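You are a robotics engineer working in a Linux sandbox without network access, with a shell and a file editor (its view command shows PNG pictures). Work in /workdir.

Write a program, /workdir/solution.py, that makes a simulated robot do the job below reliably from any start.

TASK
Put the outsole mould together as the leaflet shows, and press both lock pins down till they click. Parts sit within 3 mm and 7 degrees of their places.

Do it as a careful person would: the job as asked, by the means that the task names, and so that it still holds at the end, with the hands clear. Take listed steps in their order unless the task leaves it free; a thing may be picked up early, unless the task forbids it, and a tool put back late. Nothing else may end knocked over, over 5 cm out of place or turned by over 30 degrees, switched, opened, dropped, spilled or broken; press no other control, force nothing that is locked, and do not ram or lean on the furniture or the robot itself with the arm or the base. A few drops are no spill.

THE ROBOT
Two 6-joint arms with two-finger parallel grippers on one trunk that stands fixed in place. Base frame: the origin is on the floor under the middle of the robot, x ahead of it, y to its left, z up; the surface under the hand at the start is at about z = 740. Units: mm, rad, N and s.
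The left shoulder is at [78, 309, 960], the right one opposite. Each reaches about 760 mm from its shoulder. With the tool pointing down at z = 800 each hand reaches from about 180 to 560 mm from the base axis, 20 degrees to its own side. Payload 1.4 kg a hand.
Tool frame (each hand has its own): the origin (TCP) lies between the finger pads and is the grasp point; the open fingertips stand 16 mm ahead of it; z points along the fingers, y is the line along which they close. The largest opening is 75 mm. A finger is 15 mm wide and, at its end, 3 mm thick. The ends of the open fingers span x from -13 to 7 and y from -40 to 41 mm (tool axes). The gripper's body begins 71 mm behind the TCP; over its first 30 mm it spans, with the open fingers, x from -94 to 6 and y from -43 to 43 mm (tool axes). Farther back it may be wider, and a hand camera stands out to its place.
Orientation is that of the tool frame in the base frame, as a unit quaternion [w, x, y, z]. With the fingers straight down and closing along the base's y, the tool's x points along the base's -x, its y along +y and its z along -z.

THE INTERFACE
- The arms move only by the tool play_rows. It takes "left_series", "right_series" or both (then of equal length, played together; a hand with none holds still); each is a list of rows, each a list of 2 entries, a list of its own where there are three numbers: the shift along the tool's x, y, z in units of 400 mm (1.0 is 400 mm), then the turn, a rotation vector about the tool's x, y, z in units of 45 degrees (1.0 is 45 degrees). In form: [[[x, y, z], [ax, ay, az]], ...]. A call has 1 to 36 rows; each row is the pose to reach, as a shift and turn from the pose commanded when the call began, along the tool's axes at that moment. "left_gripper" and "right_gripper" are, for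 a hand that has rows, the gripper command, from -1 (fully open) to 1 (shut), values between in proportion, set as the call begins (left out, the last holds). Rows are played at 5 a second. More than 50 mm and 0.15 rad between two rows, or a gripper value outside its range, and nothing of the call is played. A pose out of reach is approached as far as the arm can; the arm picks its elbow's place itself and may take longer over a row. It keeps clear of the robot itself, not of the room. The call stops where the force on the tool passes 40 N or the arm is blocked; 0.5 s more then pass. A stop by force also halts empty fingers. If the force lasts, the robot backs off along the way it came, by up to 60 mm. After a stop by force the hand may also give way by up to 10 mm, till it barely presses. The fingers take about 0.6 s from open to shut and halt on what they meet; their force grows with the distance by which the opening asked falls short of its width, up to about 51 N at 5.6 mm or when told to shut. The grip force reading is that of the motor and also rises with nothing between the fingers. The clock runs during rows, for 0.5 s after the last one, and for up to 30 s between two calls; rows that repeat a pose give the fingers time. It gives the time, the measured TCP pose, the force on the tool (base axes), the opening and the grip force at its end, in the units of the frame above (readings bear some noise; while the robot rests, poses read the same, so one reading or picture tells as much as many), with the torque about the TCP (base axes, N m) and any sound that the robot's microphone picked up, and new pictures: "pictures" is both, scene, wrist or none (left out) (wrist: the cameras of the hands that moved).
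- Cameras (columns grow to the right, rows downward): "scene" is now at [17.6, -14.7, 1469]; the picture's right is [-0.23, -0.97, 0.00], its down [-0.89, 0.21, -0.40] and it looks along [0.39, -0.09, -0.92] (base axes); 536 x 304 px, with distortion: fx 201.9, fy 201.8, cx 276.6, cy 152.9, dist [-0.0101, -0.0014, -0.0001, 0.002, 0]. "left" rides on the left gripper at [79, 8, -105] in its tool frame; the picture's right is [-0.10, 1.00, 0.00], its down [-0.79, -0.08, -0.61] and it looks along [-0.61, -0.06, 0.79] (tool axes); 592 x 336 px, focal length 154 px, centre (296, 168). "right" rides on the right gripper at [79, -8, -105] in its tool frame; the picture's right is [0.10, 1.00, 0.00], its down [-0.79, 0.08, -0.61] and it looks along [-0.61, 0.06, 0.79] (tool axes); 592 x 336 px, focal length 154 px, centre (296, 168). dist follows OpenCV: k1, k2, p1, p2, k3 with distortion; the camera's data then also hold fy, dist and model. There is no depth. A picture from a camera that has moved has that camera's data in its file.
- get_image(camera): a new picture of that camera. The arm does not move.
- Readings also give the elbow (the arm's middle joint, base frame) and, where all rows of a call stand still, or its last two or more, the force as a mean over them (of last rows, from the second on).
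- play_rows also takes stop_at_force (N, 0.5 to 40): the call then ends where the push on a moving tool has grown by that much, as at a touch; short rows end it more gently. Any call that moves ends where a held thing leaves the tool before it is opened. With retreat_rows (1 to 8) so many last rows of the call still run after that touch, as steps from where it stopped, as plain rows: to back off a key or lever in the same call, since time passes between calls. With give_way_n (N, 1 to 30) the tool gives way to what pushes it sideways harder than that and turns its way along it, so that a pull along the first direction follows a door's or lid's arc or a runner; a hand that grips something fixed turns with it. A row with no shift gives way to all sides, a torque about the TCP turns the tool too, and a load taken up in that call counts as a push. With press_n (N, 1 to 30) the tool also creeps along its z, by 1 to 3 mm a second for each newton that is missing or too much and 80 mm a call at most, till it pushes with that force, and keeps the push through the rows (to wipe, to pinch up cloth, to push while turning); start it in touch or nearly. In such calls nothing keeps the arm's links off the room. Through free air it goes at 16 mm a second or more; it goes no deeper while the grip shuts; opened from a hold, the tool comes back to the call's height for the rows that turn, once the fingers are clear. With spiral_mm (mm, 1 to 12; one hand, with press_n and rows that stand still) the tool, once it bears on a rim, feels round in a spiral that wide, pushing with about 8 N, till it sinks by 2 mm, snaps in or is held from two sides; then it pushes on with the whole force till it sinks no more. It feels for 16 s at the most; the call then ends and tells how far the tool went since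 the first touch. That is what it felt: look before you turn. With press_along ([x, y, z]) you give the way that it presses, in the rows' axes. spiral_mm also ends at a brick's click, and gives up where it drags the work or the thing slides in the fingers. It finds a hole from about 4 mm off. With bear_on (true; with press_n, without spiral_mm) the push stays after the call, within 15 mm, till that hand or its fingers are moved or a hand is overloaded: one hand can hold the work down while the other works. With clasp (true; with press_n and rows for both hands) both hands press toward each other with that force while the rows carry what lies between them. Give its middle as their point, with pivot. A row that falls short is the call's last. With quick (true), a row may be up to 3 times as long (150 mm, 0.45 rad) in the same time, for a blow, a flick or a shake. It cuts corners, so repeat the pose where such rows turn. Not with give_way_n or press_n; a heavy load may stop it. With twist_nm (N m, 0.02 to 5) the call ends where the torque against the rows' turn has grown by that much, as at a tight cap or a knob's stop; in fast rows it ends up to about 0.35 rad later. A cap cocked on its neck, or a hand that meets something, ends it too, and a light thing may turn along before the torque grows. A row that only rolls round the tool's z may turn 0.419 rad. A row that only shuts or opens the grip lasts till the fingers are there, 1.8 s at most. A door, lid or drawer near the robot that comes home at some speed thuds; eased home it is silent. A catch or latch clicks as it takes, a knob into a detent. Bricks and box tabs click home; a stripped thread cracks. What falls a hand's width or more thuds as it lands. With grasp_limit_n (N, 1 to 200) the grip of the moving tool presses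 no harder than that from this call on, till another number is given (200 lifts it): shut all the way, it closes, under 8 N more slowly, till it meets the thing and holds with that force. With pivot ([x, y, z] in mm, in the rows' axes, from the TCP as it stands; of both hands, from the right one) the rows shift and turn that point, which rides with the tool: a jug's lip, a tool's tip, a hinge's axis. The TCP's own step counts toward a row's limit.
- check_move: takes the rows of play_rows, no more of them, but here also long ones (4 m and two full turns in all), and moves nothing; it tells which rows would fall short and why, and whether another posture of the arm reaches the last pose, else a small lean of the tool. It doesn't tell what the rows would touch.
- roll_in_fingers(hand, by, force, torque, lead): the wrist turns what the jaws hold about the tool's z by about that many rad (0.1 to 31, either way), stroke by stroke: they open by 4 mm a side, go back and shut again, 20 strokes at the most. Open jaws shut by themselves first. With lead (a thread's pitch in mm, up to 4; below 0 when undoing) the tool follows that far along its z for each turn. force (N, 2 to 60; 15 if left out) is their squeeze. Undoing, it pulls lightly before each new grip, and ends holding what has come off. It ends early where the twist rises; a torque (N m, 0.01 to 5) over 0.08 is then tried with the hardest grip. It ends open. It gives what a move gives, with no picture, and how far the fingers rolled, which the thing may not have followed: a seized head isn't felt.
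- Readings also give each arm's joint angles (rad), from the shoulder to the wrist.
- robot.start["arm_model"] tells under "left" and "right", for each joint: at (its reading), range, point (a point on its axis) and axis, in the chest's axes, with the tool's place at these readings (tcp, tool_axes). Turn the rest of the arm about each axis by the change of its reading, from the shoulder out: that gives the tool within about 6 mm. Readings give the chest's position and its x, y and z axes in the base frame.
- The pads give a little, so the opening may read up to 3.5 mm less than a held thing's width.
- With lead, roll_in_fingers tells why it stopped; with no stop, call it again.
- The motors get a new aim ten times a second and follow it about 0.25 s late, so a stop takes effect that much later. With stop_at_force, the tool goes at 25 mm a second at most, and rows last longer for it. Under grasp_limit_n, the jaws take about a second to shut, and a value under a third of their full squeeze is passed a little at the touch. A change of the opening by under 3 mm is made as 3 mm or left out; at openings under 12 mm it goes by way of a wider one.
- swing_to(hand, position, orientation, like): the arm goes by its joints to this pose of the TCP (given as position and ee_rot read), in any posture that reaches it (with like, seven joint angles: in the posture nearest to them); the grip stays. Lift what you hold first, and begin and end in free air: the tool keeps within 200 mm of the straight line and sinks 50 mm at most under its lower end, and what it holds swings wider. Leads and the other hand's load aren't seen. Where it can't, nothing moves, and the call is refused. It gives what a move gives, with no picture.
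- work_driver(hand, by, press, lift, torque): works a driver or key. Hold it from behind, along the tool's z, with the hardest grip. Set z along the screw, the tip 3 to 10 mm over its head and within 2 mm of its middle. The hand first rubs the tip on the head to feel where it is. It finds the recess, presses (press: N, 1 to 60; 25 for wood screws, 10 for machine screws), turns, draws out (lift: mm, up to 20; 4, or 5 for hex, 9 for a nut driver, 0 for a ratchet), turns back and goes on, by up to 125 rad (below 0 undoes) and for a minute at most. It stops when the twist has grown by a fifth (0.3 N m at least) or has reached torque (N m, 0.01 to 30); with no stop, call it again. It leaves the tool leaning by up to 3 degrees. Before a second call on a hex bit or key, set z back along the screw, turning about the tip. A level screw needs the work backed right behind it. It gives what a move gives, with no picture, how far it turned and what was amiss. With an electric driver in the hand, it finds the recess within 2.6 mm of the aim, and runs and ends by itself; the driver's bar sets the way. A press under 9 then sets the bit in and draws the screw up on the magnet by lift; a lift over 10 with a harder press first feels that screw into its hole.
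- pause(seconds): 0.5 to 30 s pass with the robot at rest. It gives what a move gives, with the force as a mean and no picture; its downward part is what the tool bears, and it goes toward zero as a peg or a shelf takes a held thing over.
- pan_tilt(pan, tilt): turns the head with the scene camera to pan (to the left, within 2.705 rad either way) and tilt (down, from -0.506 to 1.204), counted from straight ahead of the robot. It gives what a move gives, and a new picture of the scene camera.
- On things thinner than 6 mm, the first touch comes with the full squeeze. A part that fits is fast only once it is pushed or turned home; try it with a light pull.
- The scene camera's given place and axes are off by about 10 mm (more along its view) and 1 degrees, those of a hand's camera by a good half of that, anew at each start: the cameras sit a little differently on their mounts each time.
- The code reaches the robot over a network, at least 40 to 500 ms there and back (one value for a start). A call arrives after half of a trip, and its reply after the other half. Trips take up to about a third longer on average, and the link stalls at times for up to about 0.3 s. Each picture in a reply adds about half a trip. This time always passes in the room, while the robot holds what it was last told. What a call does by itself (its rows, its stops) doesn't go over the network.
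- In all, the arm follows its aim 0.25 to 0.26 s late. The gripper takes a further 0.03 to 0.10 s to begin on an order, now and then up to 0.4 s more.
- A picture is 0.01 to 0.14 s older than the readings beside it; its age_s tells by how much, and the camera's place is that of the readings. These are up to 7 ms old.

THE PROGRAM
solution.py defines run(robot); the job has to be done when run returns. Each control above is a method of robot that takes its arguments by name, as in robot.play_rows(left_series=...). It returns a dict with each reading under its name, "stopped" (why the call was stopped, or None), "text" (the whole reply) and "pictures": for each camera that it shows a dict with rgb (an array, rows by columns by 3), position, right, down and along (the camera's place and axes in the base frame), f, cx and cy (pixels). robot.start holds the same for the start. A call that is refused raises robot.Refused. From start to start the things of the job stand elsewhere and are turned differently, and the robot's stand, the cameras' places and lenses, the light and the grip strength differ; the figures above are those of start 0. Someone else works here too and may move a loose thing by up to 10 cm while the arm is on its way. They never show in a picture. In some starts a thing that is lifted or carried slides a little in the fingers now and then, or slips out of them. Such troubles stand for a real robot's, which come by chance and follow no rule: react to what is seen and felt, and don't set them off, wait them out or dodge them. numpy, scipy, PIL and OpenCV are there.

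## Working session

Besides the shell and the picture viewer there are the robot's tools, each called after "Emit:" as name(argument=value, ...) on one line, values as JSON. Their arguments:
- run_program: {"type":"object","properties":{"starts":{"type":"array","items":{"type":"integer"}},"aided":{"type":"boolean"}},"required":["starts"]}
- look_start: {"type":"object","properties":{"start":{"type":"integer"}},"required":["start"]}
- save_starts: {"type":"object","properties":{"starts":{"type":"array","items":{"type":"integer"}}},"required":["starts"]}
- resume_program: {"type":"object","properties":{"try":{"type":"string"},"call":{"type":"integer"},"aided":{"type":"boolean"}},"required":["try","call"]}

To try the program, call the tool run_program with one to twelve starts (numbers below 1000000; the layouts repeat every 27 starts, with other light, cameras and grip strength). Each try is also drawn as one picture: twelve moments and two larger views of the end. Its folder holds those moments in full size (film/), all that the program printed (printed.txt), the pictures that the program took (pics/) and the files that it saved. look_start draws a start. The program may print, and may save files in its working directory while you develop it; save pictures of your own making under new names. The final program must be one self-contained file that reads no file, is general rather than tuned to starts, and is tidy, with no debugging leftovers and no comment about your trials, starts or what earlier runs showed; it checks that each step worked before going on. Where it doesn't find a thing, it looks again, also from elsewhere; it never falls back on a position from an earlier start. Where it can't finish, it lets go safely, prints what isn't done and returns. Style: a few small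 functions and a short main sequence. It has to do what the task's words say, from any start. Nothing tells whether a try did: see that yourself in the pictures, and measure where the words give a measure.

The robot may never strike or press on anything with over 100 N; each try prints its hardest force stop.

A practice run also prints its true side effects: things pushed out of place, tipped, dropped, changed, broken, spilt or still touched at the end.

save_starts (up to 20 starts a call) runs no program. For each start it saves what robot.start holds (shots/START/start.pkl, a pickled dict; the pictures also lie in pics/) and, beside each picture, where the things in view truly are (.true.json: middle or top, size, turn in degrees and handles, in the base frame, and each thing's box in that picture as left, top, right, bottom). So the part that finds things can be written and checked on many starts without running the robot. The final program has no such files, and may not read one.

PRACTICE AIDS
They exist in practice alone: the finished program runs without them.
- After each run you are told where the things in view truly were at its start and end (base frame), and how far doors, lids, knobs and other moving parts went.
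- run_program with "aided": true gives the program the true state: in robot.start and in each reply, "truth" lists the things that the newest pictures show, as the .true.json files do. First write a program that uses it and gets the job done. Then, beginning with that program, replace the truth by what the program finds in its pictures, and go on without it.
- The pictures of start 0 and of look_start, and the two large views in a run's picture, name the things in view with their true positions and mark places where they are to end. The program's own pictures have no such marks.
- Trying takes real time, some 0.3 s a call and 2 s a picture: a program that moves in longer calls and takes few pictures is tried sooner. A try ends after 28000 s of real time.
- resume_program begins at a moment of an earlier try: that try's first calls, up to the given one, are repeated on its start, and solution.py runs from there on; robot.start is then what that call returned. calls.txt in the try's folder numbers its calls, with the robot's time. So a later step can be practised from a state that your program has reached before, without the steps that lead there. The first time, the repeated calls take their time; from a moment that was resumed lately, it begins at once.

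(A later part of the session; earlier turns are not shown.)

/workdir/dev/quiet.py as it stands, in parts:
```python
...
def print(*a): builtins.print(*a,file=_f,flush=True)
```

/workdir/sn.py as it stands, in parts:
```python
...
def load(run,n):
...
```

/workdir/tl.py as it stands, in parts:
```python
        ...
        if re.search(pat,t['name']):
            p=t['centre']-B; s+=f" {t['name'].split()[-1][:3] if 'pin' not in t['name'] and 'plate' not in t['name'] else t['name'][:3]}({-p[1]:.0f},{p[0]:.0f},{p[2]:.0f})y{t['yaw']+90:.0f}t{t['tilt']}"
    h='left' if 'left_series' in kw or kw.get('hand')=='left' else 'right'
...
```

```bash
cd /workdir && cat > t_cap.py <<'EOF'
import pickle,glob,re,numpy as np,os,sys
def th(o):
    t=o.get('truth') or []
    return t['things'] if isinstance(t,dict) else t
for d in sorted(glob.glob('runs/0[4-9]*')):
    if not os.path.exists(d+'/log.pkl') or (len(sys.argv)>1 and d[5:8]<sys.argv[1]): continue
    try: st,L=pickle.load(open(d+'/log.pkl','rb'))
    except Exception as e: continue
    T=[th(l[2]) for l in L]
    B=None
    for o in [th(st)]+T:
        b=[x for x in o if x['name']=='pouring bush']
        if b: B=np.array([b[0]['centre'][0]+104,b[0]['centre'][1]-324.7,740]); 
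        if b: break
    if B is None: continue
    if abs(b[0]['centre'][2]-779)>1:
        f=[x for o in T for x in o if x['name']=='mould frame']
        if not f: continue
        B=np.array([round((f[0]['centre'][0]-47)/50)*50+47,round((f[0]['centre'][1]-10)/50)*50+10.3,740])
    def P(t): p=t['centre']-B; return np.array([-p[1],p[0],p[2]])
    for side in (1,-1):
        tr=[]
        for n,o in enumerate(T):
            p=[t for t in o if t['name']=='lock pin' and np.hypot(P(t)[0]-119*side,P(t)[1])<6 and P(t)[2]<95]
            if p: tr.append((n,p[0],o))
        for k in range(1,len(tr)):
            if P(tr[k-1][1])[2]-30>44.5>=P(tr[k][1])[2]-30:
                def S(j):
                    n,p,o=tr[min(j,len(tr)-1)]; q=P(p)
                    s=f"P({q[0]-119*side:.0f},{q[1]:.0f},{q[2]-30:.0f})t{p['tilt']}"
                    for t in o:
                        if t['name']=='mould lid': s+=f" L({P(t)[0]:.0f},{P(t)[1]:.0f})y{t['yaw']+90:.0f}"
                    for t in o:
                        if t['name']=='mould frame': s+=f" F({P(t)[0]:.0f},{P(t)[1]:.0f})"
                    s+=' '+''.join((f'v{P(t)[1]:.0f}' if abs(t['centre'][2]-800)<2.5 and t['tilt']<15 else 'X') for t in o if t['name']=='air vent')
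                    return s
                n=tr[k][0]
                w=[(L[n][2][h+'_width']) for h in ('left','right')]
                print(d[5:],n+1,side,'held' if L[n][1].get('right_gripper',L[n][1].get('left_gripper')) is None and min(abs(x-18.5) for x in w)<2 else 'FREE',S(k-1),'>',S(k),'>',S(k+2))
EOF
python3 t_cap.py 2>&1 | sed 's/-0\b/0/g'
```

```text
041_start2 57 1 held P(-2,-4,49)t3 L(-1,-2)y0 F(0,-1) v-2 > P(-1,-1,43)t3 L(-1,-2)y0 F(0,-1) v-2 > P(-1,-1,43)t3 L(-1,-2)y0 F(0,-1) v-1
041_start2 91 1 held P(-1,-2,46)t1 L(0,-1)y0 F(0,-1) v-1 > P(1,0,43)t1 L(0,-1)y0 F(0,-1) v-1 > P(1,0,43)t1 L(0,-1)y0 F(0,-1) v-1
041_start2 135 1 held P(-2,-2,58)t3 L(1,0)y1 F(1,0) v1 > P(0,-1,43)t3 L(0,-1)y0 F(0,-1) v-1 > P(0,-1,43)t3 L(0,-1)y0 F(0,-1) v-1
041_start2 142 1 held P(-1,-2,45)t0 L(0,-1)y0 F(0,-1) X > P(0,0,43)t1 L(0,-1)y0 F(0,-1) X > P(0,0,43)t1 L(0,-1)y0 F(0,-1) X
041_start2 172 1 held P(1,-2,49)t3 L(0,-1)y-1 F(1,-1) X > P(2,2,44)t4 L(1,0)y0 F(1,0) X > P(2,2,43)t5 L(1,0)y0 F(1,0) X
042_start2 109 1 held P(-1,-2,45)t3 L(-1,-2)y0 F(-1,-1) v-2 > P(-1,-2,43)t4 L(-1,-2)y0 F(-1,-1) v-1 > P(-1,-2,42)t4 L(-1,-2)y0 F(-1,-1) v-1
042_start2 258 1 held P(0,-1,47)t2 L(0,-1)y1 F(0,-1) v0 > P(0,0,43)t1 L(0,-1)y0 F(0,-1) v0 > P(0,0,42)t1 L(0,-1)y0 F(0,-1) v0
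042_start2 340 1 held P(2,2,64)t1 L(1,0)y1 F(0,-1) v1 > P(0,0,43)t1 L(1,-1)y0 F(0,-1) v0 > P(-1,-2,53)t1 L(-1,-1)y0 F(0,-1) v0
042_start2 357 1 held P(0,-1,47)t1 L(-1,-1)y0 F(0,-1) v0 > P(-1,-1,44)t1 L(-1,-1)y0 F(0,-1) v0 > P(0,-1,42)t2 L(-1,-1)y0 F(0,-1) v0
043_start2 133 1 held P(0,1,51)t2 L(0,-1)y1 F(0,-1) v0 > P(0,-1,41)t2 L(0,-1)y0 F(0,-1) v-1 > P(0,-1,41)t2 L(0,-1)y0 F(0,-1) v-1
043_start2 184 -1 held P(1,1,49)t2 L(0,0)y0 F(0,-1) v0v0 > P(1,1,41)t2 L(0,0)y0 F(0,0) v0v0 > P(1,1,41)t2 L(0,0)y0 F(0,0) v0v0
044_start1 623 1 held P(0,2,50)t2 L(0,-1)y0 F(0,-1) v0v-1 > P(0,0,38)t1 L(0,-1)y0 F(0,-1) v0v-2 > P(0,0,35)t1 L(0,-1)y0 F(0,-1) v0v-2
044_start1 754 -1 FREE P(3,5,48)t8 L(1,1)y-1 F(0,0) v1v2 > P(1,4,43)t9 L(1,1)y0 F(0,0) XX > P(1,4,43)t9 L(1,1)y0 F(0,0) XX
044_start1 850 -1 held P(1,3,49)t1 L(0,1)y-1 F(0,0) XX > P(1,1,41)t3 L(0,0)y0 F(0,0) XX > P(1,1,34)t3 L(0,0)y0 F(0,0) XX
044_start5 635 1 held P(-1,4,49)t6 L(1,0)y1 F(0,0) v1v-1 > P(-2,3,42)t6 L(0,-1)y1 F(0,0) Xv-1 > P(-2,3,41)t6 L(0,-1)y1 F(0,0) Xv-1
044_start5 677 -1 held P(1,-1,58)t1 L(0,-1)y1 F(0,0) Xv-1 > P(0,-1,43)t1 L(0,0)y0 F(0,0) Xv-1 > P(0,-1,44)t2 L(0,0)y0 F(0,0) Xv-1
044_start5 695 -1 held P(-1,0,48)t1 L(0,0)y0 F(0,0) Xv0 > P(0,0,41)t0 L(0,0)y0 F(0,0) Xv0 > P(0,0,35)t1 L(0,0)y0 F(0,0) Xv0
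044_start6 832 1 held P(2,2,48)t6 L(0,-1)y0 F(0,-1) v0 > P(2,2,41)t5 L(1,-1)y0 F(0,-1) v0 > P(2,2,35)t6 L(1,-1)y0 F(0,-1) v0
044_start6 928 -1 held P(2,3,49)t3 L(1,0)y0 F(0,-1) v0v1 > P(1,1,36)t4 L(1,-1)y0 F(0,-1) v0v0 > P(1,1,35)t4 L(1,-1)y0 F(0,-1) v0v0
045_start5 65 1 held P(0,0,49)t1 L(0,-1)y1 F(0,-1) v0v-2 > P(0,0,42)t1 L(0,-1)y1 F(0,-1) v0v-2 > P(0,0,35)t1 L(0,-1)y1 F(0,-1) v0v-2
050_start2 773 1 held P(2,0,49)t1 L(2,-1)y0 F(1,-1) X > P(2,0,37)t4 L(1,-1)y0 F(1,-1) X > P(2,0,36)t3 L(1,-1)y0 F(1,-1) X
050_start2 945 -1 held P(0,0,49)t4 L(0,-1)y0 F(1,-1) v-1 > P(1,1,42)t2 L(0,0)y0 F(1,-1) v1 > P(1,1,41)t2 L(0,0)y0 F(1,-1) v1
057_start2 298 1 held P(1,-1,45)t3 L(0,0)y0 F(0,0) v0 > P(1,-1,42)t3 L(0,0)y0 F(0,-1) v0 > P(1,-1,42)t2 L(0,0)y0 F(0,-1) v0
057_start2 367 -1 held P(1,1,45)t0 L(0,-1)y0 F(0,-1) v-1v0 > P(0,0,43)t1 L(0,-1)y0 F(0,-1) v-1v0 > P(0,0,42)t1 L(0,-1)y0 F(0,-1) v-1v0
058_start2 29 1 held P(0,0,47)t1 L(-1,0)y0 F(-1,0) v0 > P(0,0,44)t1 L(0,-1)y0 F(0,0) X > P(0,0,42)t1 L(0,-1)y0 F(0,0) X
058_start2 97 -1 held P(0,0,47)t1 L(0,-1)y0 F(0,0) XX > P(0,0,44)t2 L(0,-1)y0 F(0,-1) XX > P(0,0,43)t0 L(0,-1)y0 F(0,-1) XX
059_start2 41 1 FREE P(0,1,50)t1 L(0,0)y0 F(-1,0) v1 > P(-2,1,43)t4 L(0,0)y0 F(-1,0) v1 > P(-2,0,43)t4 L(0,0)y0 F(-1,0) v1
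059_start2 59 1 FREE P(0,1,48)t3 L(0,0)y0 F(-1,0) v1 > P(0,1,43)t2 L(0,0)y0 F(0,0) v1 > P(0,1,43)t2 L(0,0)y0 F(0,0) v1
059_start2 76 1 FREE P(0,0,51)t1 L(0,0)y0 F(0,0) v1 > P(0,0,43)t1 L(0,0)y0 F(0,0) v1 > P(0,0,43)t1 L(0,0)y0 F(0,0) v1
059_start2 100 1 FREE P(1,0,50)t1 L(0,0)y0 F(0,0) v0 > P(0,1,43)t1 L(0,0)y0 F(0,0) v0 > P(0,1,43)t1 L(0,0)y0 F(0,0) v0
059_start2 117 1 FREE P(0,0,50)t1 L(0,0)y0 F(0,0) v0 > P(0,0,43)t1 L(0,0)y0 F(0,0) v0 > P(0,0,43)t1 L(0,0)y0 F(0,0) v0
059_start2 136 1 FREE P(1,1,49)t1 L(0,0)y0 F(0,0) v0 > P(0,1,43)t2 L(0,0)y0 F(0,0) v0 > P(0,1,43)t2 L(0,0)y0 F(0,0) v0
059_start2 155 1 FREE P(1,1,50)t1 L(1,0)y0 F(0,0) v1 > P(1,1,43)t2 L(1,0)y0 F(0,0) v1 > P(1,1,43)t2 L(1,0)y0 F(0,0) v1
059_start2 173 1 FREE P(2,0,50)t1 L(1,0)y0 F(0,0) v1 > P(1,1,43)t2 L(1,0)y0 F(0,0) v1 > P(1,1,43)t2 L(1,0)y0 F(0,0) v1
059_start2 191 1 FREE P(0,-1,49)t2 L(1,0)y0 F(0,0) v0 > P(1,0,43)t1 L(1,0)y0 F(0,0) v0 > P(1,0,43)t1 L(1,0)y0 F(0,0) v0
059_start2 208 1 FREE P(0,0,50)t1 L(0,0)y0 F(0,0) v0 > P(0,0,43)t1 L(0,0)y0 F(0,0) v0 > P(0,0,43)t1 L(0,0)y0 F(0,0) v0
059_start2 226 1 FREE P(1,0,51)t1 L(0,0)y0 F(0,0) v0 > P(1,0,43)t1 L(0,0)y0 F(0,0) v0 > P(1,0,43)t1 L(0,0)y0 F(0,0) v0
059_start2 245 1 FREE P(1,1,49)t1 L(1,0)y0 F(0,0) v1 > P(1,1,43)t3 L(1,0)y0 F(0,0) v1 > P(1,1,43)t3 L(1,0)y0 F(0,0) v1
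059_start2 267 1 FREE P(1,1,49)t1 L(1,0)y0 F(0,0) v0 > P(1,0,43)t2 L(1,0)y0 F(0,0) v0 > P(1,0,43)t2 L(1,0)y0 F(0,0) v0
059_start2 288 1 FREE P(1,1,54)t2 L(1,0)y0 F(0,0) v1 > P(1,0,43)t2 L(1,0)y0 F(0,0) v1 > P(1,0,43)t2 L(1,0)y0 F(0,0) v1
060_start2 40 1 held P(1,1,48)t1 L(0,1)y0 F(0,0) v1 > P(1,0,43)t2 L(0,0)y0 F(0,0) v1 > P(2,1,56)t1 L(0,0)y0 F(0,0) v1
060_start2 54 1 held P(2,2,48)t1 L(1,1)y0 F(0,0) v1 > P(0,0,42)t0 L(0,0)y0 F(0,0) v1 > P(0,0,42)t0 L(0,0)y0 F(0,0) v1
060_start2 72 1 held P(0,0,45)t1 L(0,0)y0 F(0,0) v1 > P(1,0,43)t1 L(0,0)y0 F(0,0) v1 > P(1,0,43)t1 L(0,0)y0 F(0,0) v1
060_start2 85 1 held P(1,0,47)t2 L(0,0)y0 F(0,0) v1 > P(1,0,43)t2 L(0,0)y0 F(0,0) v1 > P(1,0,42)t1 L(0,0)y0 F(0,0) v1
060_start2 97 1 held P(1,-1,48)t1 L(0,0)y-1 F(0,0) v0 > P(0,0,43)t1 L(0,0)y0 F(0,0) v0 > P(1,0,43)t1 L(0,0)y0 F(0,0) v0
060_start2 119 1 held P(1,1,45)t1 L(1,1)y0 F(0,0) v1 > P(1,1,42)t2 L(1,1)y0 F(0,0) v1 > P(1,1,42)t1 L(1,1)y0 F(0,0) v1
060_start2 136 1 held P(2,2,47)t1 L(1,1)y0 F(0,0) v1 > P(1,1,42)t2 L(1,0)y0 F(0,0) v1 > P(1,1,42)t2 L(1,0)y0 F(0,0) v1
060_start2 150 1 held P(1,1,46)t1 L(0,1)y0 F(0,0) v1 > P(1,1,44)t1 L(0,0)y0 F(0,0) v1 > P(1,1,43)t1 L(0,0)y0 F(0,0) v1
060_start2 163 1 held P(0,1,45)t1 L(1,1)y0 F(0,0) v1 > P(0,0,43)t1 L(1,1)y0 F(0,0) v1 > P(0,0,53)t1 L(0,0)y0 F(0,0) v0
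060_start2 174 1 held P(0,0,48)t1 L(0,0)y0 F(0,0) v1 > P(0,0,44)t1 L(0,0)y0 F(0,0) v1 > P(0,0,42)t0 L(0,0)y0 F(0,0) v1
060_start2 186 1 held P(0,0,47)t1 L(0,0)y0 F(0,0) v0 > P(0,0,43)t1 L(0,0)y0 F(0,0) v0 > P(0,0,43)t1 L(0,0)y0 F(0,0) v0
060_start2 202 1 held P(0,1,47)t1 L(1,1)y0 F(0,0) v1 > P(1,1,43)t2 L(1,1)y0 F(0,0) v1 > P(1,1,42)t2 L(1,1)y0 F(0,0) v1
060_start2 248 1 held P(1,0,47)t1 L(1,0)y0 F(0,0) v1 > P(1,-1,44)t1 L(1,0)y-1 F(0,-1) v0 > P(0,0,43)t1 L(1,0)y0 F(0,0) X
060_start2 262 1 held P(1,1,47)t1 L(1,0)y0 F(0,0) X > P(0,1,43)t1 L(1,0)y0 F(0,0) X > P(1,1,54)t1 L(0,1)y0 F(0,0) X
060_start2 275 1 held P(0,0,46)t2 L(0,0)y0 F(0,0) X > P(0,0,44)t2 L(0,0)y0 F(0,0) X > P(0,1,43)t1 L(0,0)y0 F(0,0) X
061_start4 90 1 FREE P(0,0,50)t3 L(0,1)y0 F(0,0) XX > P(0,2,43)t3 L(0,1)y0 F(0,0) XX > P(0,2,43)t3 L(0,1)y0 F(0,0) XX
061_start4 160 -1 FREE P(-1,1,50)t0 L(0,1)y0 F(0,0) XX > P(-1,1,43)t2 L(0,0)y0 F(0,0) XX > P(-1,1,43)t2 L(0,0)y0 F(0,0) XX
062_start11 949 1 FREE P(0,-1,51)t1 L(1,-2)y0 F(0,-1) v-1v-2 > P(0,-2,43)t4 L(0,-1)y0 F(0,-1) v-1v-2 > P(0,-2,43)t4 L(0,-1)y0 F(0,-1) v-1v-2
062_start11 1000 -1 FREE P(1,-1,48)t1 L(0,-1)y0 F(0,-1) v-1v-2 > P(1,-2,43)t5 L(0,-1)y0 F(0,-1) v-1X > P(1,-2,43)t5 L(0,-1)y0 F(0,-1) v-1X
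062_start13 1197 1 FREE P(2,0,48)t1 L(1,-1)y0 F(0,-1) v0 > P(1,0,43)t3 L(1,-1)y0 F(0,-1) v0 > P(1,0,43)t3 L(1,-1)y0 F(0,-1) v0
062_start13 1271 -1 FREE P(0,0,50)t1 L(1,-1)y0 F(0,-1) v0v0 > P(2,-1,43)t4 L(1,-1)y0 F(0,-1) v0v0 > P(2,-2,43)t5 L(1,-1)y0 F(0,-1) v0v0
062_start9 673 1 FREE P(1,0,52)t1 L(1,0)y0 F(0,0) v1v1 > P(1,2,40)t5 L(1,0)y0 F(0,0) XX > P(1,2,40)t5 L(1,0)y0 F(0,0) XX
062_start9 764 -1 FREE P(0,1,49)t0 L(1,0)y0 F(0,0) X > P(2,1,43)t4 L(1,0)y0 F(0,0) X > P(3,1,43)t6 L(1,0)y0 F(0,0) X
064_start9 11 1 held P(0,0,46)t1 L(1,0)y0 F(0,0) v1v1 > P(0,0,44)t0 L(1,0)y0 F(0,0) v1v1 > P(0,0,43)t0 L(1,0)y0 F(0,0) v1v1
065_start9 9 1 FREE P(1,-1,51)t1 L(1,0)y0 F(0,0) v0v1 > P(1,0,43)t1 L(1,0)y0 F(0,0) v0v1 > P(1,0,43)t1 L(1,0)y0 F(0,0) v0v1
065_start9 25 1 FREE P(1,-1,53)t2 L(1,0)y0 F(0,0) v0v1 > P(2,0,43)t3 L(1,0)y0 F(0,0) v0v1 > P(2,0,43)t3 L(1,0)y0 F(0,0) v0v1
065_start9 44 1 FREE P(1,0,52)t1 L(1,0)y0 F(0,0) v1v1 > P(1,0,43)t1 L(1,0)y0 F(0,0) v1v1 > P(1,0,43)t1 L(1,0)y0 F(0,0) v1v1
065_start9 60 1 FREE P(0,-2,50)t1 L(1,0)y-1 F(0,0) v0v1 > P(0,-1,43)t2 L(1,0)y-1 F(0,0) v0v1 > P(0,-1,43)t2 L(1,0)y-1 F(0,0) v0v1
065_start9 72 1 FREE P(0,-1,53)t2 L(1,0)y-1 F(0,0) v0v2 > P(0,-1,43)t3 L(1,0)y-1 F(0,0) v0v2 > P(0,-1,43)t3 L(1,0)y-1 F(0,0) v0v2
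065_start9 83 1 FREE P(0,-1,53)t2 L(1,0)y0 F(0,0) v1v2 > P(0,-1,43)t3 L(1,0)y0 F(0,0) v1v2 > P(0,-1,43)t3 L(1,0)y0 F(0,0) v1v2
065_start9 95 1 FREE P(2,0,53)t3 L(1,0)y0 F(0,0) v1v2 > P(2,-1,43)t4 L(1,0)y0 F(0,0) v1v2 > P(2,-1,43)t4 L(1,0)y0 F(0,0) v1v2
065_start9 110 1 FREE P(1,-1,51)t1 L(1,0)y-1 F(0,0) v0v2 > P(1,-1,43)t2 L(1,0)y-1 F(0,0) v0v2 > P(1,-1,43)t2 L(1,0)y-1 F(0,0) v0v2
065_start9 141 1 FREE P(2,0,52)t1 L(1,0)y0 F(0,0) v1v1 > P(2,0,43)t4 L(1,0)y0 F(0,0) v1v1 > P(2,0,43)t4 L(1,0)y0 F(0,0) v1v1
065_start9 187 1 FREE P(1,-2,52)t1 L(1,0)y-1 F(0,0) v0v1 > P(0,0,31)t0 L(1,0)y0 F(0,0) v0v1 > P(0,0,31)t0 L(1,0)y0 F(0,0) v0v1
066_start9 33 1 FREE P(0,0,47)t1 L(-433,-293)y29 F(0,-1) XX > P(0,0,43)t1 L(-433,-293)y29 F(0,-1) XX > P(0,0,43)t1 L(-433,-293)y29 F(0,-1) XX
066_start9 53 1 FREE P(0,0,47)t1 L(-433,-293)y29 F(0,-1) XX > P(0,0,43)t0 L(-433,-293)y29 F(0,-1) XX > P(0,0,43)t0 L(-433,-293)y29 F(0,-1) XX
066_start9 84 1 FREE P(0,0,46)t1 L(-433,-293)y29 F(0,-1) XX > P(0,0,43)t1 L(-433,-293)y29 F(0,-1) XX > P(0,0,43)t1 L(-433,-293)y29 F(0,-1) XX
066_start9 107 1 FREE P(1,-2,47)t3 L(-433,-293)y29 F(0,-1) XX > P(0,0,32)t1 L(-433,-293)y29 F(0,-1) XX > P(0,0,32)t1 L(-433,-293)y29 F(0,-1) XX
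067_start9 77 1 held P(0,-1,45)t1 L(-72,-164)y-30 F(-436,-275)  > P(1,-1,43)t1 L(-72,-164)y-30 F(-436,-275)  > P(0,0,43)t1 L(-72,-164)y-30 F(-436,-275) 
072_start16 765 1 held P(0,-1,45)t0 L(-1,0)y0 F(0,0) v0v0 > P(0,-1,44)t0 L(-1,0)y0 F(0,0) v0v0 > P(-2,-1,43)t4 L(-1,0)y0 F(0,0) v0v0
072_start16 816 -1 held P(1,0,46)t1 L(0,0)y0 F(0,0) v0v0 > P(1,0,43)t2 L(0,0)y0 F(0,0) v0v0 > P(1,0,43)t2 L(0,0)y0 F(0,0) v0v0
073_start0 793 1 held P(0,-1,46)t0 L(0,-2)y0 F(0,-1) v-1v-2 > P(0,-1,43)t1 L(0,-2)y0 F(0,-1) v-1v-2 > P(0,-1,43)t1 L(0,-2)y0 F(0,-1) v-1v-2
073_start0 882 -1 held P(0,-1,45)t0 L(0,-1)y0 F(0,-1) v-1 > P(-1,0,44)t0 L(0,-1)y0 F(0,-1) v-1 > P(0,0,43)t0 L(0,-1)y0 F(0,-1) v-1
073_start18 870 1 held P(1,0,49)t1 L(0,0)y0 F(-1,0) v0 > P(1,-1,44)t2 L(0,0)y0 F(0,0) v0 > P(1,0,43)t2 L(0,0)y0 F(0,0) v0
073_start18 949 -1 held P(0,0,45)t0 L(0,0)y0 F(0,0) v0v0 > P(0,0,43)t0 L(0,0)y0 F(0,0) v0v0 > P(0,0,43)t0 L(0,0)y0 F(0,0) v0v0
074_start14 788 1 held P(1,-1,45)t1 L(0,-2)y0 F(0,-1) v-2v-2 > P(0,-1,43)t2 L(0,-2)y0 F(0,-1) v-1v-2 > P(0,-1,43)t2 L(0,-2)y0 F(0,-1) v-1v-2
074_start14 882 -1 held P(0,-1,46)t1 L(0,-2)y0 F(0,-1) v-1v-2 > P(0,-1,44)t1 L(0,-2)y0 F(0,-1) v-1v-2 > P(0,-1,36)t3 L(0,-1)y0 F(0,-1) XX
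074_start15 784 1 held P(1,-1,45)t1 L(1,-1)y0 F(1,-1) v-1v-1 > P(0,0,44)t1 L(0,-1)y0 F(1,-1) v-1v-1 > P(0,0,43)t0 L(0,-1)y0 F(1,-1) v-1v-1
074_start15 880 -1 held P(-1,1,49)t1 L(0,-1)y0 F(1,-1) v0v-1 > P(0,-1,44)t2 L(0,-1)y0 F(1,-1) v0v-1 > P(0,0,43)t1 L(0,-1)y0 F(1,-1) v0v-1
074_start17 780 1 held P(1,0,47)t2 L(1,-1)y0 F(0,-1) v0 > P(1,0,43)t2 L(1,-1)y0 F(0,-1) v0 > P(1,0,42)t2 L(1,-1)y0 F(0,-1) v0
074_start17 889 -1 held P(0,-1,45)t1 L(0,-1)y0 F(0,-1) v0v-1 > P(0,-1,43)t1 L(0,-1)y0 F(0,-1) v0v-1 > P(0,-1,43)t2 L(0,-1)y0 F(0,-1) v0v-1
075_start10 1047 1 held P(0,0,46)t1 L(0,-1)y0 F(-1,-1) v-1v-1 > P(0,0,44)t1 L(0,-1)y0 F(-1,-1) v-1v-1 > P(0,0,44)t1 L(0,-1)y0 F(-1,-1) v-1v-1
075_start10 1137 -1 held P(0,0,45)t1 L(0,-1)y0 F(-1,-1) v0v0 > P(0,0,44)t1 L(0,-1)y0 F(-1,-1) v0v0 > P(0,0,43)t1 L(0,-1)y0 F(-1,-1) v0v0
075_start14 686 1 held P(0,-1,46)t1 L(0,-1)y0 F(0,-1) v-1v-1 > P(-1,0,44)t3 L(-1,0)y0 F(-1,0) XX > P(0,-1,43)t1 L(0,0)y0 F(0,-1) XX
075_start14 802 -1 held P(0,-1,45)t0 L(0,-1)y0 F(0,-1) X > P(0,0,43)t1 L(0,-1)y0 F(0,-1) X > P(0,0,43)t1 L(0,-1)y0 F(0,-1) X
075_start19 747 1 held P(0,-1,45)t1 L(0,0)y0 F(0,-1) v0v0 > P(0,-1,43)t1 L(0,0)y0 F(0,-1) v0v0 > P(0,-1,43)t1 L(0,0)y0 F(0,-1) v0v0
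075_start19 815 -1 held P(-1,0,46)t1 L(0,-1)y0 F(0,-1) v0v-1 > P(0,0,44)t1 L(0,-1)y0 F(0,-1) v0v0 > P(0,0,43)t1 L(0,-1)y0 F(0,-1) v0v0
```

```bash
cd /workdir && sed -i "s/y{t\['yaw'\]+90:.0f}t{t\['tilt'\]}/y{t.get('yaw',0)+90:.0f}t{t.get('tilt')}/" tl.py; python3 tl.py 067_start9 66 140 'lock' | cut -c1-150 | head -80; tail -c 1500 runs/067_start9/solution.py 2>/dev/null | cut -c1-200; ls runs/067_start9 | grep -v jpg
```

```text
66 play_ r 2 F(-0,1,-2)   loc(-172,-104,83)y-27t1 loc(-590,-328,10)y230t90
67 play_ r 2 F(-0,2,-2)   loc(-170,-108,79)y-27t1 loc(-590,-328,10)y230t90
68 play_ r 2 F(0,-1,-2)   loc(-172,-104,84)y-27t0 loc(-590,-328,10)y230t90
69 play_ r 2 F(-0,2,-2)   loc(-171,-105,83)y-27t1 loc(-590,-328,10)y230t90
70 swing r 0 F(0,0,0)   loc(-171,-105,83)y-27t1 loc(-590,-328,10)y230t90
71 play_ r 1 F(0,0,-1)   loc(-171,-105,83)y-27t1 loc(-590,-328,10)y230t90
72 play_ r 2 F(1,-4,1)   loc(-171,-106,81)y-27t1 loc(-590,-328,10)y230t90
73 play_ r 2 F(1,-4,-0)   loc(-171,-106,78)y-27t1 loc(-590,-328,10)y230t90
74 swing r 0 F(-1,0,-0)   loc(-171,-106,78)y-27t1 loc(-590,-328,10)y230t90
75 play_ r 2 F(0,-1,2)   loc(-171,-106,76)y-27t1 loc(-590,-328,10)y230t90
76 swing r 0 F(1,0,-0)   loc(-171,-106,75)y-27t1 loc(-590,-328,10)y230t90
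77 play_ r 2 F(1,1,0)   loc(-170,-106,73)y-27t1 loc(-590,-328,10)y230t90
78 swing r 0 F(0,2,-1)   loc(-171,-105,73)y-27t0 loc(-590,-328,10)y230t90
79 play_ r 2 F(1,-1,4)   loc(-171,-105,73)y-27t1 loc(-590,-328,10)y230t90
80 play_ r 2 F(-0,-2,3)   loc(-171,-105,73)y-27t1 loc(-590,-328,10)y230t90
81 play_ r 2 F(0,-1,3)   loc(-171,-105,73)y-27t1 loc(-590,-328,10)y230t90
82 play_ r 2 F(3,-6,2)   loc(-171,-105,72)y-27t1 loc(-590,-328,10)y230t90
83 play_ r 2 F(1,-5,3)   loc(-171,-105,72)y-27t0 loc(-590,-328,10)y230t90
84 play_ r 2 F(1,-4,5)   loc(-171,-105,71)y-27t1 loc(-590,-328,10)y230t90
85 play_ r 2 F(2,-6,4)   loc(-171,-105,71)y-27t0 loc(-590,-328,10)y230t90
86 play_ r 2 F(3,-6,3)   loc(-171,-105,71)y-27t0 loc(-590,-328,10)y230t90
87 play_ r 2 F(1,-3,6)   loc(-171,-105,71)y-27t0 loc(-590,-328,10)y230t90
88 play_ r 2 F(1,-1,6)   loc(-171,-105,71)y-27t0 loc(-590,-328,10)y230t90
89 swing r 0 F(-0,2,0)   loc(-171,-105,71)y-27t0 loc(-590,-328,10)y230t90
90 play_ r 2 F(-0,-1,3)   loc(-171,-105,71)y-27t0 loc(-590,-328,10)y230t90
91 play_ r 2 F(1,-3,4)   loc(-171,-105,71)y-27t0 loc(-590,-328,10)y230t90
92 play_ r 2 F(0,-1,6)   loc(-171,-105,71)y-27t0 loc(-590,-328,10)y230t90
93 play_ r 2 F(-0,-1,4)   loc(-171,-105,71)y-27t0 loc(-590,-328,10)y230t90
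94 play_ r 2 F(2,-5,3)   loc(-171,-105,71)y-27t0 loc(-590,-328,10)y230t90
95 play_ r 2 F(1,-4,2)   loc(-171,-105,71)y-27t0 loc(-590,-328,10)y230t90
96 play_ r 2 F(0,-1,4)   loc(-171,-105,71)y-27t0 loc(-590,-328,10)y230t90
97 play_ r 2 F(-1,-0,5)   loc(-171,-105,71)y-27t0 loc(-590,-328,10)y230t90
98 play_ r 2 F(0,-2,6)   loc(-171,-105,71)y-27t0 loc(-590,-328,10)y230t90
99 play_ r 2 F(0,-2,5)   loc(-171,-105,71)y-27t0 loc(-590,-328,10)y230t90
100 play_ r 2 F(-0,-1,4)   loc(-171,-105,71)y-27t0 loc(-590,-328,10)y230t90
101 play_ r 2 F(0,-2,5)   loc(-171,-105,71)y-27t0 loc(-590,-328,10)y230t90
102 swing r 0 F(-0,1,-0)   loc(-171,-105,71)y-27t0 loc(-590,-328,10)y230t90
103 play_ r 2 F(2,-5,2)   loc(-171,-105,71)y-27t0 loc(-590,-328,10)y230t90
104 play_ r 2 F(2,-5,2)   loc(-171,-105,71)y-27t1 loc(-590,-328,10)y230t90
105 play_ r 2 F(-1,0,5)   loc(-171,-105,71)y-27t1 loc(-590,-328,10)y230t90
106 play_ r 2 F(0,-0,5)   loc(-171,-105,71)y-27t1 loc(-590,-328,10)y230t90
107 play_ r 2 F(0,-3,4)   loc(-171,-105,71)y-27t1 loc(-590,-328,10)y230t90
108 play_ r 2 F(1,-4,4)   loc(-171,-105,71)y-27t1 loc(-590,-328,10)y230t90
109 play_ r 2 F(0,1,5)   loc(-171,-105,71)y-27t1 loc(-590,-328,10)y230t90
110 play_ r 2 F(-0,-1,4)   loc(-171,-105,71)y-27t1 loc(-590,-328,10)y230t90
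111 play_ r 2 F(-0,0,4)   loc(-171,-105,71)y-27t1 loc(-590,-328,10)y230t90
112 swing r 0 F(-0,-0,-0)   loc(-171,-105,71)y-27t1 loc(-590,-328,10)y230t90
113 play_ r 2 F(1,-3,1)   loc(-171,-104,71)y-27t1 loc(-590,-328,10)y230t90
114 play_ r 2 F(1,-3,4)   loc(-171,-105,71)y-27t1 loc(-590,-328,10)y230t90
115 play_ r 2 F(-0,-2,5)   loc(-171,-105,71)y-27t1 loc(-590,-328,10)y230t90
116 play_ r 2 F(0,0,6)   loc(-171,-104,71)y-27t1 loc(-590,-328,10)y230t90
117 play_ r 2 F(-1,-1,3)   loc(-171,-104,71)y-27t1 loc(-590,-328,10)y230t90
118 play_ r 2 F(1,-4,3)   loc(-171,-104,71)y-27t1 loc(-590,-328,10)y230t90
119 play_ r 2 F(2,-3,5)   loc(-171,-105,71)y-27t1 loc(-590,-328,10)y230t90
120 play_ r 2 F(0,-2,4)   loc(-171,-105,71)y-27t1 loc(-590,-328,10)y230t90
121 play_ r 2 F(2,-3,4)   loc(-171,-104,71)y-27t1 loc(-590,-328,10)y230t90
122 swing r 0 F(0,-2,0)   loc(-171,-104,71)y-27t1 loc(-590,-328,10)y230t90
123 play_ r 2 F(2,-2,0)   loc(-171,-104,71)y-27t1 loc(-590,-328,10)y230t90
124 play_ r 2 F(0,-2,3)   loc(-171,-104,71)y-27t1 loc(-590,-328,10)y230t90
125 play_ r 2 F(0,-0,4)   loc(-171,-104,71)y-27t1 loc(-590,-328,10)y230t90
126 play_ r 2 F(1,-1,4)   loc(-171,-104,71)y-27t1 loc(-590,-328,10)y230t90
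127 play_ r 2 F(1,-1,5)   loc(-171,-104,71)y-27t1 loc(-590,-328,10)y230t90
128 play_ r 2 F(-1,1,5)   loc(-171,-104,71)y-27t1 loc(-590,-328,10)y230t90
129 play_ r 2 F(0,0,6)   loc(-171,-104,71)y-27t1 loc(-590,-328,10)y230t90
130 play_ r 2 F(1,-2,5)   loc(-171,-104,71)y-27t1 loc(-590,-328,10)y230t90
131 play_ r 2 F(1,-2,5)   loc(-171,-104,71)y-27t1 loc(-590,-328,10)y230t90
132 swing r 0 F(1,-3,1)   loc(-171,-104,71)y-27t1 loc(-590,-328,10)y230t90
133 play_ r 2 F(1,-4,0)   loc(-171,-104,71)y-27t1 loc(-590,-328,10)y230t90
134 play_ r 2 F(0,-1,2)   loc(-171,-104,71)y-27t1 loc(-590,-328,10)y230t90
135 play_ r 2 F(-0,1,3)   loc(-171,-104,71)y-27t1 loc(-590,-328,10)y230t90
136 play_ r 2 F(-0,0,4)   loc(-171,-104,71)y-27t1 loc(-590,-328,10)y230t90
137 play_ r 2 F(-0,-0,5)   loc(-171,-104,71)y-27t1 loc(-590,-328,10)y230t90
138 play_ r 2 F(-0,-1,5)   loc(-171,-104,71)y-27t1 loc(-590,-328,10)y230t90
139 play_ r 2 F(1,-3,6)   loc(-171,-104,71)y-27t1 loc(-590,-328,10)y230t90
140 play_ r 2 F(0,-0,5)   loc(-171,-104,71)y-27t1 loc(-590,-328,10)y230t90
   return [(rot_z(90*DEG)@(x['centre']-B),x) for x in (t['things'] if isinstance(t,dict) else t) if NAMES.get(x['name'])==name]
def vents_in():
    return sum(abs(p[2]-60)<1.5 and abs(p[1])<4 and x['tilt']<8 for p,x in true_things('vent'))
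def short():
    out=''
    for n in('lid','lock pin','vent'):
        for p,x in true_things(n):
            if p[2]>30 or n=='vent': out+=f"{n[:2]}({p[0]:.0f},{p[1]:.0f},{p[2]-30*(n=='lock pin'):.0f})t{x['tilt']}"+(f"y{x['yaw']:.0f} " if n=='vent' else ' ')
    return out
def main(robot):
    c=restore(robot,STATE); a=c.arm; t=a.load; R=pose(axes=rot_z(heading(t.where())))[:3,:3]
    def st(d,tip): return pose((LOCK_X+d[0],d[1],tip),R)
    a.glide(raised(a.tool(),30))
    for x in list(c.things):
        if x.name in('vent','bush'): c.remove(x)
    for name in('lid','frame'):
        lid=c.named(name)[0]
        site=Site(c,lid,lid.pose); site.least[0]=np.inf; site.costs[0]=np.inf
        k,g,cost=site.cheapest(site.grips.costs); start,opening=site.stance(k,g)
        c.pick(lid,Hold(cost,c.arms[k],site.grips.tools[g],site.grips.widths[g],opening,start,None,None)); say(name,'up')
        if name=='lid': c.recover()
    c.travel(a,st((0,0),75)@inverse(t.pose)); c.check_load(a)
    c.steer(a,lambda:st((0,0),50))
    for z in range(47,22,-3):
        left=c.set_down(a,st((0,0),z),2.5); builtins.print(z,round(left,1),force(a),short().split('ve')[0])
    c.look(a); w=a.width; c.hand_over(t,None); a.play([a.aim]*2,w+8); builtins.print(short())
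calls.txt
check.pkl
film
film.png
kin.pkl
log.pkl
out.txt
pics
printed.txt
snap.pkl
solution.py
```

```bash
cd /workdir && python3 tl.py 058_start2 20 36 'vent|lock|lid|bush|guide' | cut -c1-250; echo; python3 tl.py 060_start2 244 253 'vent|lock|lid|bush|guide|frame' | cut -c1-250; echo;  python3 tl.py 074_start14 878 888 'vent|lock|lid|bush|guide|frame' | cut -c1-270; echo; python3 tl.py 075_start14 683 688 'lock|lid|bush|guide|frame' | cut -c1-270; ls dev
```

```text
20 play_ l 2 F(-2,-4,1)   lid(-289,-104,65)y0t0 ven(-231,-104,60)y-60t0 gui(-195,-104,40)y-34t2 bus(-325,-104,63)y15t0 loc(-169,-103,83)y210t1 loc(-497,-289,10)y181t90
21 swing l 0 F(-0,-0,0)   lid(-289,-104,65)y0t0 ven(-231,-104,60)y-60t0 gui(-195,-104,40)y-34t2 bus(-325,-104,63)y15t0 loc(-169,-103,83)y210t1 loc(-497,-289,10)y181t90
22 play_ l 2 F(-0,-1,2)   lid(-289,-104,65)y0t0 ven(-231,-104,60)y-60t0 gui(-195,-104,40)y-34t2 bus(-325,-104,63)y15t0 loc(-169,-103,80)y210t1 loc(-497,-289,10)y181t90
23 play_ l 2 F(1,2,-2)   lid(-289,-104,65)y0t0 ven(-231,-104,60)y-60t0 gui(-195,-104,40)y-34t2 bus(-325,-104,63)y15t0 loc(-169,-103,80)y210t1 loc(-497,-289,10)y181t90
24 play_ l 2 F(0,2,-2)   lid(-289,-104,65)y0t0 ven(-231,-104,60)y-60t0 gui(-195,-104,40)y-34t2 bus(-325,-104,63)y15t0 loc(-169,-103,80)y211t1 loc(-497,-289,10)y181t90
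25 swing l 0 F(-0,0,-0)   lid(-289,-104,65)y0t0 ven(-231,-104,60)y-60t0 gui(-195,-104,40)y-34t2 bus(-325,-104,63)y15t0 loc(-169,-103,80)y211t1 loc(-497,-289,10)y181t90
26 play_ r 1 F(0,-0,1)   lid(-289,-104,65)y0t0 ven(-231,-104,60)y-60t0 gui(-195,-104,40)y-34t2 bus(-325,-104,63)y15t0 loc(-169,-103,80)y211t1 loc(-497,-289,10)y181t90
27 play_ l 1 F(-0,0,0)   lid(-289,-104,65)y0t0 ven(-231,-104,60)y-60t0 gui(-195,-104,40)y-34t2 bus(-325,-104,63)y15t0 loc(-169,-103,80)y211t1 loc(-497,-289,10)y181t90
28 play_ l 2 F(-3,-3,0)   lid(-289,-104,65)y0t0 ven(-231,-104,60)y-60t0 gui(-195,-104,40)y-34t2 bus(-325,-104,63)y15t0 loc(-169,-104,77)y210t1 loc(-497,-289,10)y181t90
29 play_ l 2 F(-2,-2,1)   lid(-288,-105,65)y0t0 ven(-256,-99,65)y-27t90 gui(-194,-104,40)y-33t1 bus(-324,-104,63)y14t0 loc(-169,-104,74)y210t1 loc(-497,-289,10)y181t90
30 play_ l 2 F(-4,-4,2)   lid(-288,-105,65)y0t0 ven(-249,-101,65)y-23t90 gui(-194,-104,40)y-33t0 bus(-324,-104,63)y14t0 loc(-169,-104,72)y210t1 loc(-497,-289,10)y181t90
31 play_ l 2 F(-1,-1,3)   lid(-288,-105,65)y0t0 ven(-249,-101,65)y-23t90 gui(-194,-104,40)y-33t0 bus(-324,-104,63)y14t0 loc(-169,-104,72)y210t1 loc(-497,-289,10)y181t90
32 play_ l 2 F(-1,0,4)   lid(-288,-105,65)y0t0 ven(-249,-101,65)y-23t90 gui(-194,-104,40)y-33t0 bus(-324,-104,63)y14t0 loc(-168,-104,72)y210t1 loc(-497,-289,10)y181t90
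33 play_ l 2 F(-2,-2,4)   lid(-288,-105,65)y0t0 ven(-249,-101,65)y-23t90 gui(-194,-104,40)y-33t0 bus(-324,-104,63)y14t0 loc(-168,-104,72)y210t1 loc(-497,-289,10)y181t90
34 play_ l 2 F(-3,-2,4)   lid(-288,-105,65)y0t0 ven(-249,-101,65)y-23t90 gui(-194,-104,40)y-33t0 bus(-324,-104,63)y14t0 loc(-168,-104,71)y210t1 loc(-497,-289,10)y181t90
35 play_ l 2 F(-2,-3,5)   lid(-288,-105,65)y0t0 ven(-249,-101,65)y-23t90 gui(-194,-104,40)y-33t0 bus(-324,-104,63)y14t0 loc(-168,-104,71)y210t1 loc(-497,-289,10)y181t90
36 play_ l 2 F(-1,-1,6)   lid(-288,-105,65)y0t0 ven(-249,-101,65)y-23t90 gui(-194,-104,40)y-33t0 bus(-324,-104,63)y14t0 loc(-169,-104,69)y210t1 loc(-497,-289,10)y181t90

244 play_ r 1 F(0,-1,1)   fra(-288,-104,39)y0t0 lid(-287,-104,65)y0t0 ven(-229,-103,60)y-60t0 gui(-194,-104,40)y-34t1 bus(-323,-103,63)y15t0 loc(-168,-103,82)y210t1 loc(-497,-289,10)y181t90
245 play_ l 2 F(-0,1,2)   fra(-288,-104,39)y0t0 lid(-287,-104,65)y0t0 ven(-229,-103,60)y-60t0 gui(-194,-104,40)y-34t1 bus(-323,-103,63)y15t0 loc(-168,-104,80)y210t1 loc(-497,-289,10)y181t90
246 play_ l 2 F(0,0,2)   fra(-288,-104,39)y0t0 lid(-287,-104,65)y0t0 ven(-229,-103,60)y-60t0 gui(-194,-104,40)y-34t1 bus(-323,-103,63)y15t0 loc(-167,-104,78)y210t1 loc(-497,-289,10)y181t90
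247 play_ l 2 F(-2,-2,2)   fra(-288,-104,39)y0t0 lid(-287,-104,65)y0t0 ven(-229,-103,60)y-60t0 gui(-194,-104,40)y-34t1 bus(-323,-103,63)y15t0 loc(-168,-104,77)y210t1 loc(-497,-289,10)y181t90
248 play_ l 2 F(-0,-2,1)   fra(-288,-105,39)y0t0 lid(-287,-104,65)y-1t0 ven(-229,-104,60)y-60t0 gui(-194,-104,40)y-34t1 bus(-323,-104,63)y14t0 loc(-168,-105,74)y210t1 loc(-497,-289,10)y181t90
249 play_ l 2 F(-1,-2,2)   fra(-288,-104,39)y0t0 lid(-287,-104,65)y0t0 ven(-263,-32,7)y136t90 gui(-194,-104,40)y-34t0 bus(-323,-103,63)y14t0 loc(-169,-104,73)y211t1 loc(-497,-289,10)y181t90
250 swing l 0 F(0,0,0)   fra(-288,-104,39)y0t0 lid(-287,-104,65)y0t0 ven(-266,-28,7)y135t90 gui(-194,-104,40)y-34t0 bus(-323,-103,63)y14t0 loc(-169,-104,73)y211t1 loc(-497,-289,10)y181t90
251 play_ l 2 F(1,0,-3)   fra(-288,-104,39)y0t0 lid(-287,-104,65)y-1t0 ven(-266,-28,7)y135t90 gui(-194,-104,40)y-34t0 bus(-323,-103,63)y14t0 loc(-169,-105,82)y211t1 loc(-497,-289,10)y181t90
252 swing l 0 F(-1,0,0)   fra(-288,-104,39)y0t0 lid(-287,-104,65)y-1t0 ven(-266,-28,7)y135t90 gui(-194,-104,40)y-34t0 bus(-323,-103,63)y14t0 loc(-169,-105,82)y211t1 loc(-497,-289,10)y181t90
253 play_ l 2 F(-2,-3,1)   fra(-288,-104,39)y0t0 lid(-287,-104,65)y0t0 ven(-266,-28,7)y135t90 gui(-194,-104,40)y-34t0 bus(-323,-103,63)y14t0 loc(-167,-103,80)y210t1 loc(-497,-289,10)y181t90

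878 play_ r 1 F(0,0,1)   fra(0,-1,39)y0t0 lid(0,-2,65)y0t0 gui(-94,-1,40)y-34t1 ven(58,-1,60)y-44t0 gui(94,0,40)y-34t0 ven(-67,-2,60)y-74t0 bus(-36,-2,63)y-76t0 loc(119,-1,72)y-72t2 loc(-120,-2,79)y235t1
879 play_ l 1 F(-0,0,-1)   fra(0,-1,39)y0t0 lid(0,-2,65)y0t0 gui(-94,-1,40)y-34t1 ven(58,-1,60)y-44t0 gui(94,0,40)y-34t0 ven(-67,-2,60)y-74t0 bus(-36,-2,63)y-76t0 loc(119,-1,72)y-72t2 loc(-120,-2,79)y235t1
880 play_ l 2 F(-1,-4,0)   fra(0,-1,39)y0t0 lid(0,-2,65)y0t0 gui(-94,-1,40)y-34t1 ven(58,-1,60)y-44t0 gui(94,0,40)y-34t0 ven(-67,-2,60)y-74t0 bus(-36,-2,63)y-76t0 loc(119,-1,72)y-72t2 loc(-119,-2,78)y235t1
881 play_ l 2 F(-2,-3,1)   fra(0,-1,39)y0t0 lid(0,-2,65)y0t0 gui(-94,-1,40)y-34t1 ven(58,-1,60)y-44t0 gui(94,0,40)y-34t0 ven(-67,-2,60)y-74t0 bus(-36,-2,63)y-76t0 loc(119,-1,72)y-72t2 loc(-119,-1,76)y236t1
882 play_ l 2 F(-2,-2,1)   fra(0,-1,39)y0t0 lid(0,-2,65)y0t0 gui(-94,-1,40)y-34t1 ven(58,-1,60)y-44t0 gui(94,0,40)y-34t0 ven(-67,-2,60)y-74t0 bus(-36,-2,63)y-76t0 loc(119,-1,72)y-72t2 loc(-119,-1,74)y236t1
883 swing l 0 F(1,0,1)   fra(0,-1,39)y0t0 lid(0,-2,65)y0t0 gui(-94,-1,40)y-34t1 ven(58,-1,60)y-44t0 gui(94,0,40)y-34t0 ven(-67,-2,60)y-74t0 bus(-36,-2,63)y-76t0 loc(119,-1,72)y-72t2 loc(-119,-1,74)y236t1
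884 play_ l 5 F(-1,0,0)   fra(0,-1,39)y0t0 lid(0,-1,65)y0t0 gui(-94,0,40)y-34t0 ven(59,22,65)y1t90 gui(94,0,40)y-34t0 ven(-71,185,7)y81t90 bus(-36,0,63)y-76t0 loc(119,-2,72)y-73t4 loc(-119,-1,66)y236t3
885 play_ l 5 F(-0,-1,-2)   fra(0,-1,39)y0t0 lid(0,-1,65)y0t0 gui(-94,0,40)y-34t0 ven(59,22,65)y1t90 gui(94,0,40)y-34t0 ven(-71,185,7)y81t90 bus(-36,0,63)y-76t0 loc(119,-2,72)y-73t4 loc(-119,-1,66)y236t3
886 swing l 0 F(-0,-1,0)   fra(0,-1,39)y0t0 lid(0,-1,65)y0t0 gui(-94,0,40)y-34t0 ven(59,22,65)y1t90 gui(94,0,40)y-34t0 ven(-71,185,7)y81t90 bus(-36,0,63)y-76t0 loc(119,-2,72)y-73t4 loc(-119,-1,66)y236t3
887 play_ r 1 F(1,-0,1)   fra(0,-1,39)y0t0 lid(0,-1,65)y0t0 gui(-94,0,40)y-34t0 ven(59,22,65)y1t90 gui(94,0,40)y-34t0 ven(-71,185,7)y81t90 bus(-36,0,63)y-76t0 loc(119,-2,72)y-73t4 loc(-119,-1,66)y236t3
888 play_ l 1 F(0,-1,-1)   fra(0,-1,39)y0t0 lid(0,-1,65)y0t0 gui(-94,0,40)y-34t0 ven(59,22,65)y1t90 gui(94,0,40)y-34t0 ven(-71,185,7)y81t90 bus(-36,0,63)y-76t0 loc(119,-2,72)y-73t4 loc(-119,-1,66)y236t3

683 play_ r 1 F(0,0,-0)   fra(0,-1,39)y0t0 lid(0,-1,65)y0t0 gui(-94,0,40)y-34t1 gui(94,-1,40)y-40t2 bus(-36,-1,63)y-75t0 loc(119,-1,80)y-67t0 loc(-379,-101,10)y39t90
684 play_ r 2 F(-0,1,2)   fra(0,-1,39)y0t0 lid(0,-1,65)y0t0 gui(-94,0,40)y-34t1 gui(94,-1,40)y-40t2 bus(-36,-1,63)y-75t0 loc(119,-1,77)y-67t1 loc(-379,-101,10)y39t90
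685 play_ r 2 F(3,-6,2)   fra(0,-1,39)y0t0 lid(0,-1,65)y0t0 gui(-94,0,40)y-34t1 gui(94,-1,40)y-40t2 bus(-36,-1,63)y-75t0 loc(119,-1,76)y-67t1 loc(-379,-101,10)y39t90
686 play_ r 2 F(1,-3,1) thud  fra(-1,0,39)y0t0 lid(-1,0,65)y0t0 gui(-95,0,40)y-34t1 gui(93,1,40)y-39t3 bus(-37,1,63)y-73t0 loc(118,0,74)y-67t3 loc(-379,-101,10)y39t90
687 play_ r 2 F(-1,-0,2)   fra(0,-1,39)y0t0 lid(0,0,65)y0t0 gui(-94,0,40)y-33t0 gui(94,0,40)y-38t0 bus(-36,0,63)y-75t0 loc(119,0,73)y-68t1 loc(-379,-101,10)y39t90
688 play_ r 2 F(0,-1,3) thud  fra(0,-1,39)y0t0 lid(0,0,65)y0t0 gui(-94,0,40)y-33t0 gui(94,0,40)y-38t0 bus(-36,0,63)y-75t0 loc(119,-1,73)y-68t1 loc(-379,-101,10)y39t90
base0.py
base1.py
body.py
e1.py
e10.py
e11.py
e12.py
e13.py
e14.py
e2.py
e3.py
e4.py
e5.py
e6.py
e7.py
e8.py
e9.py
full.py
hook.py
quiet.py
res.py
tr.py
x1.py
x2.py
x3.py
x_a.py
x_s.py
x_take.py
```

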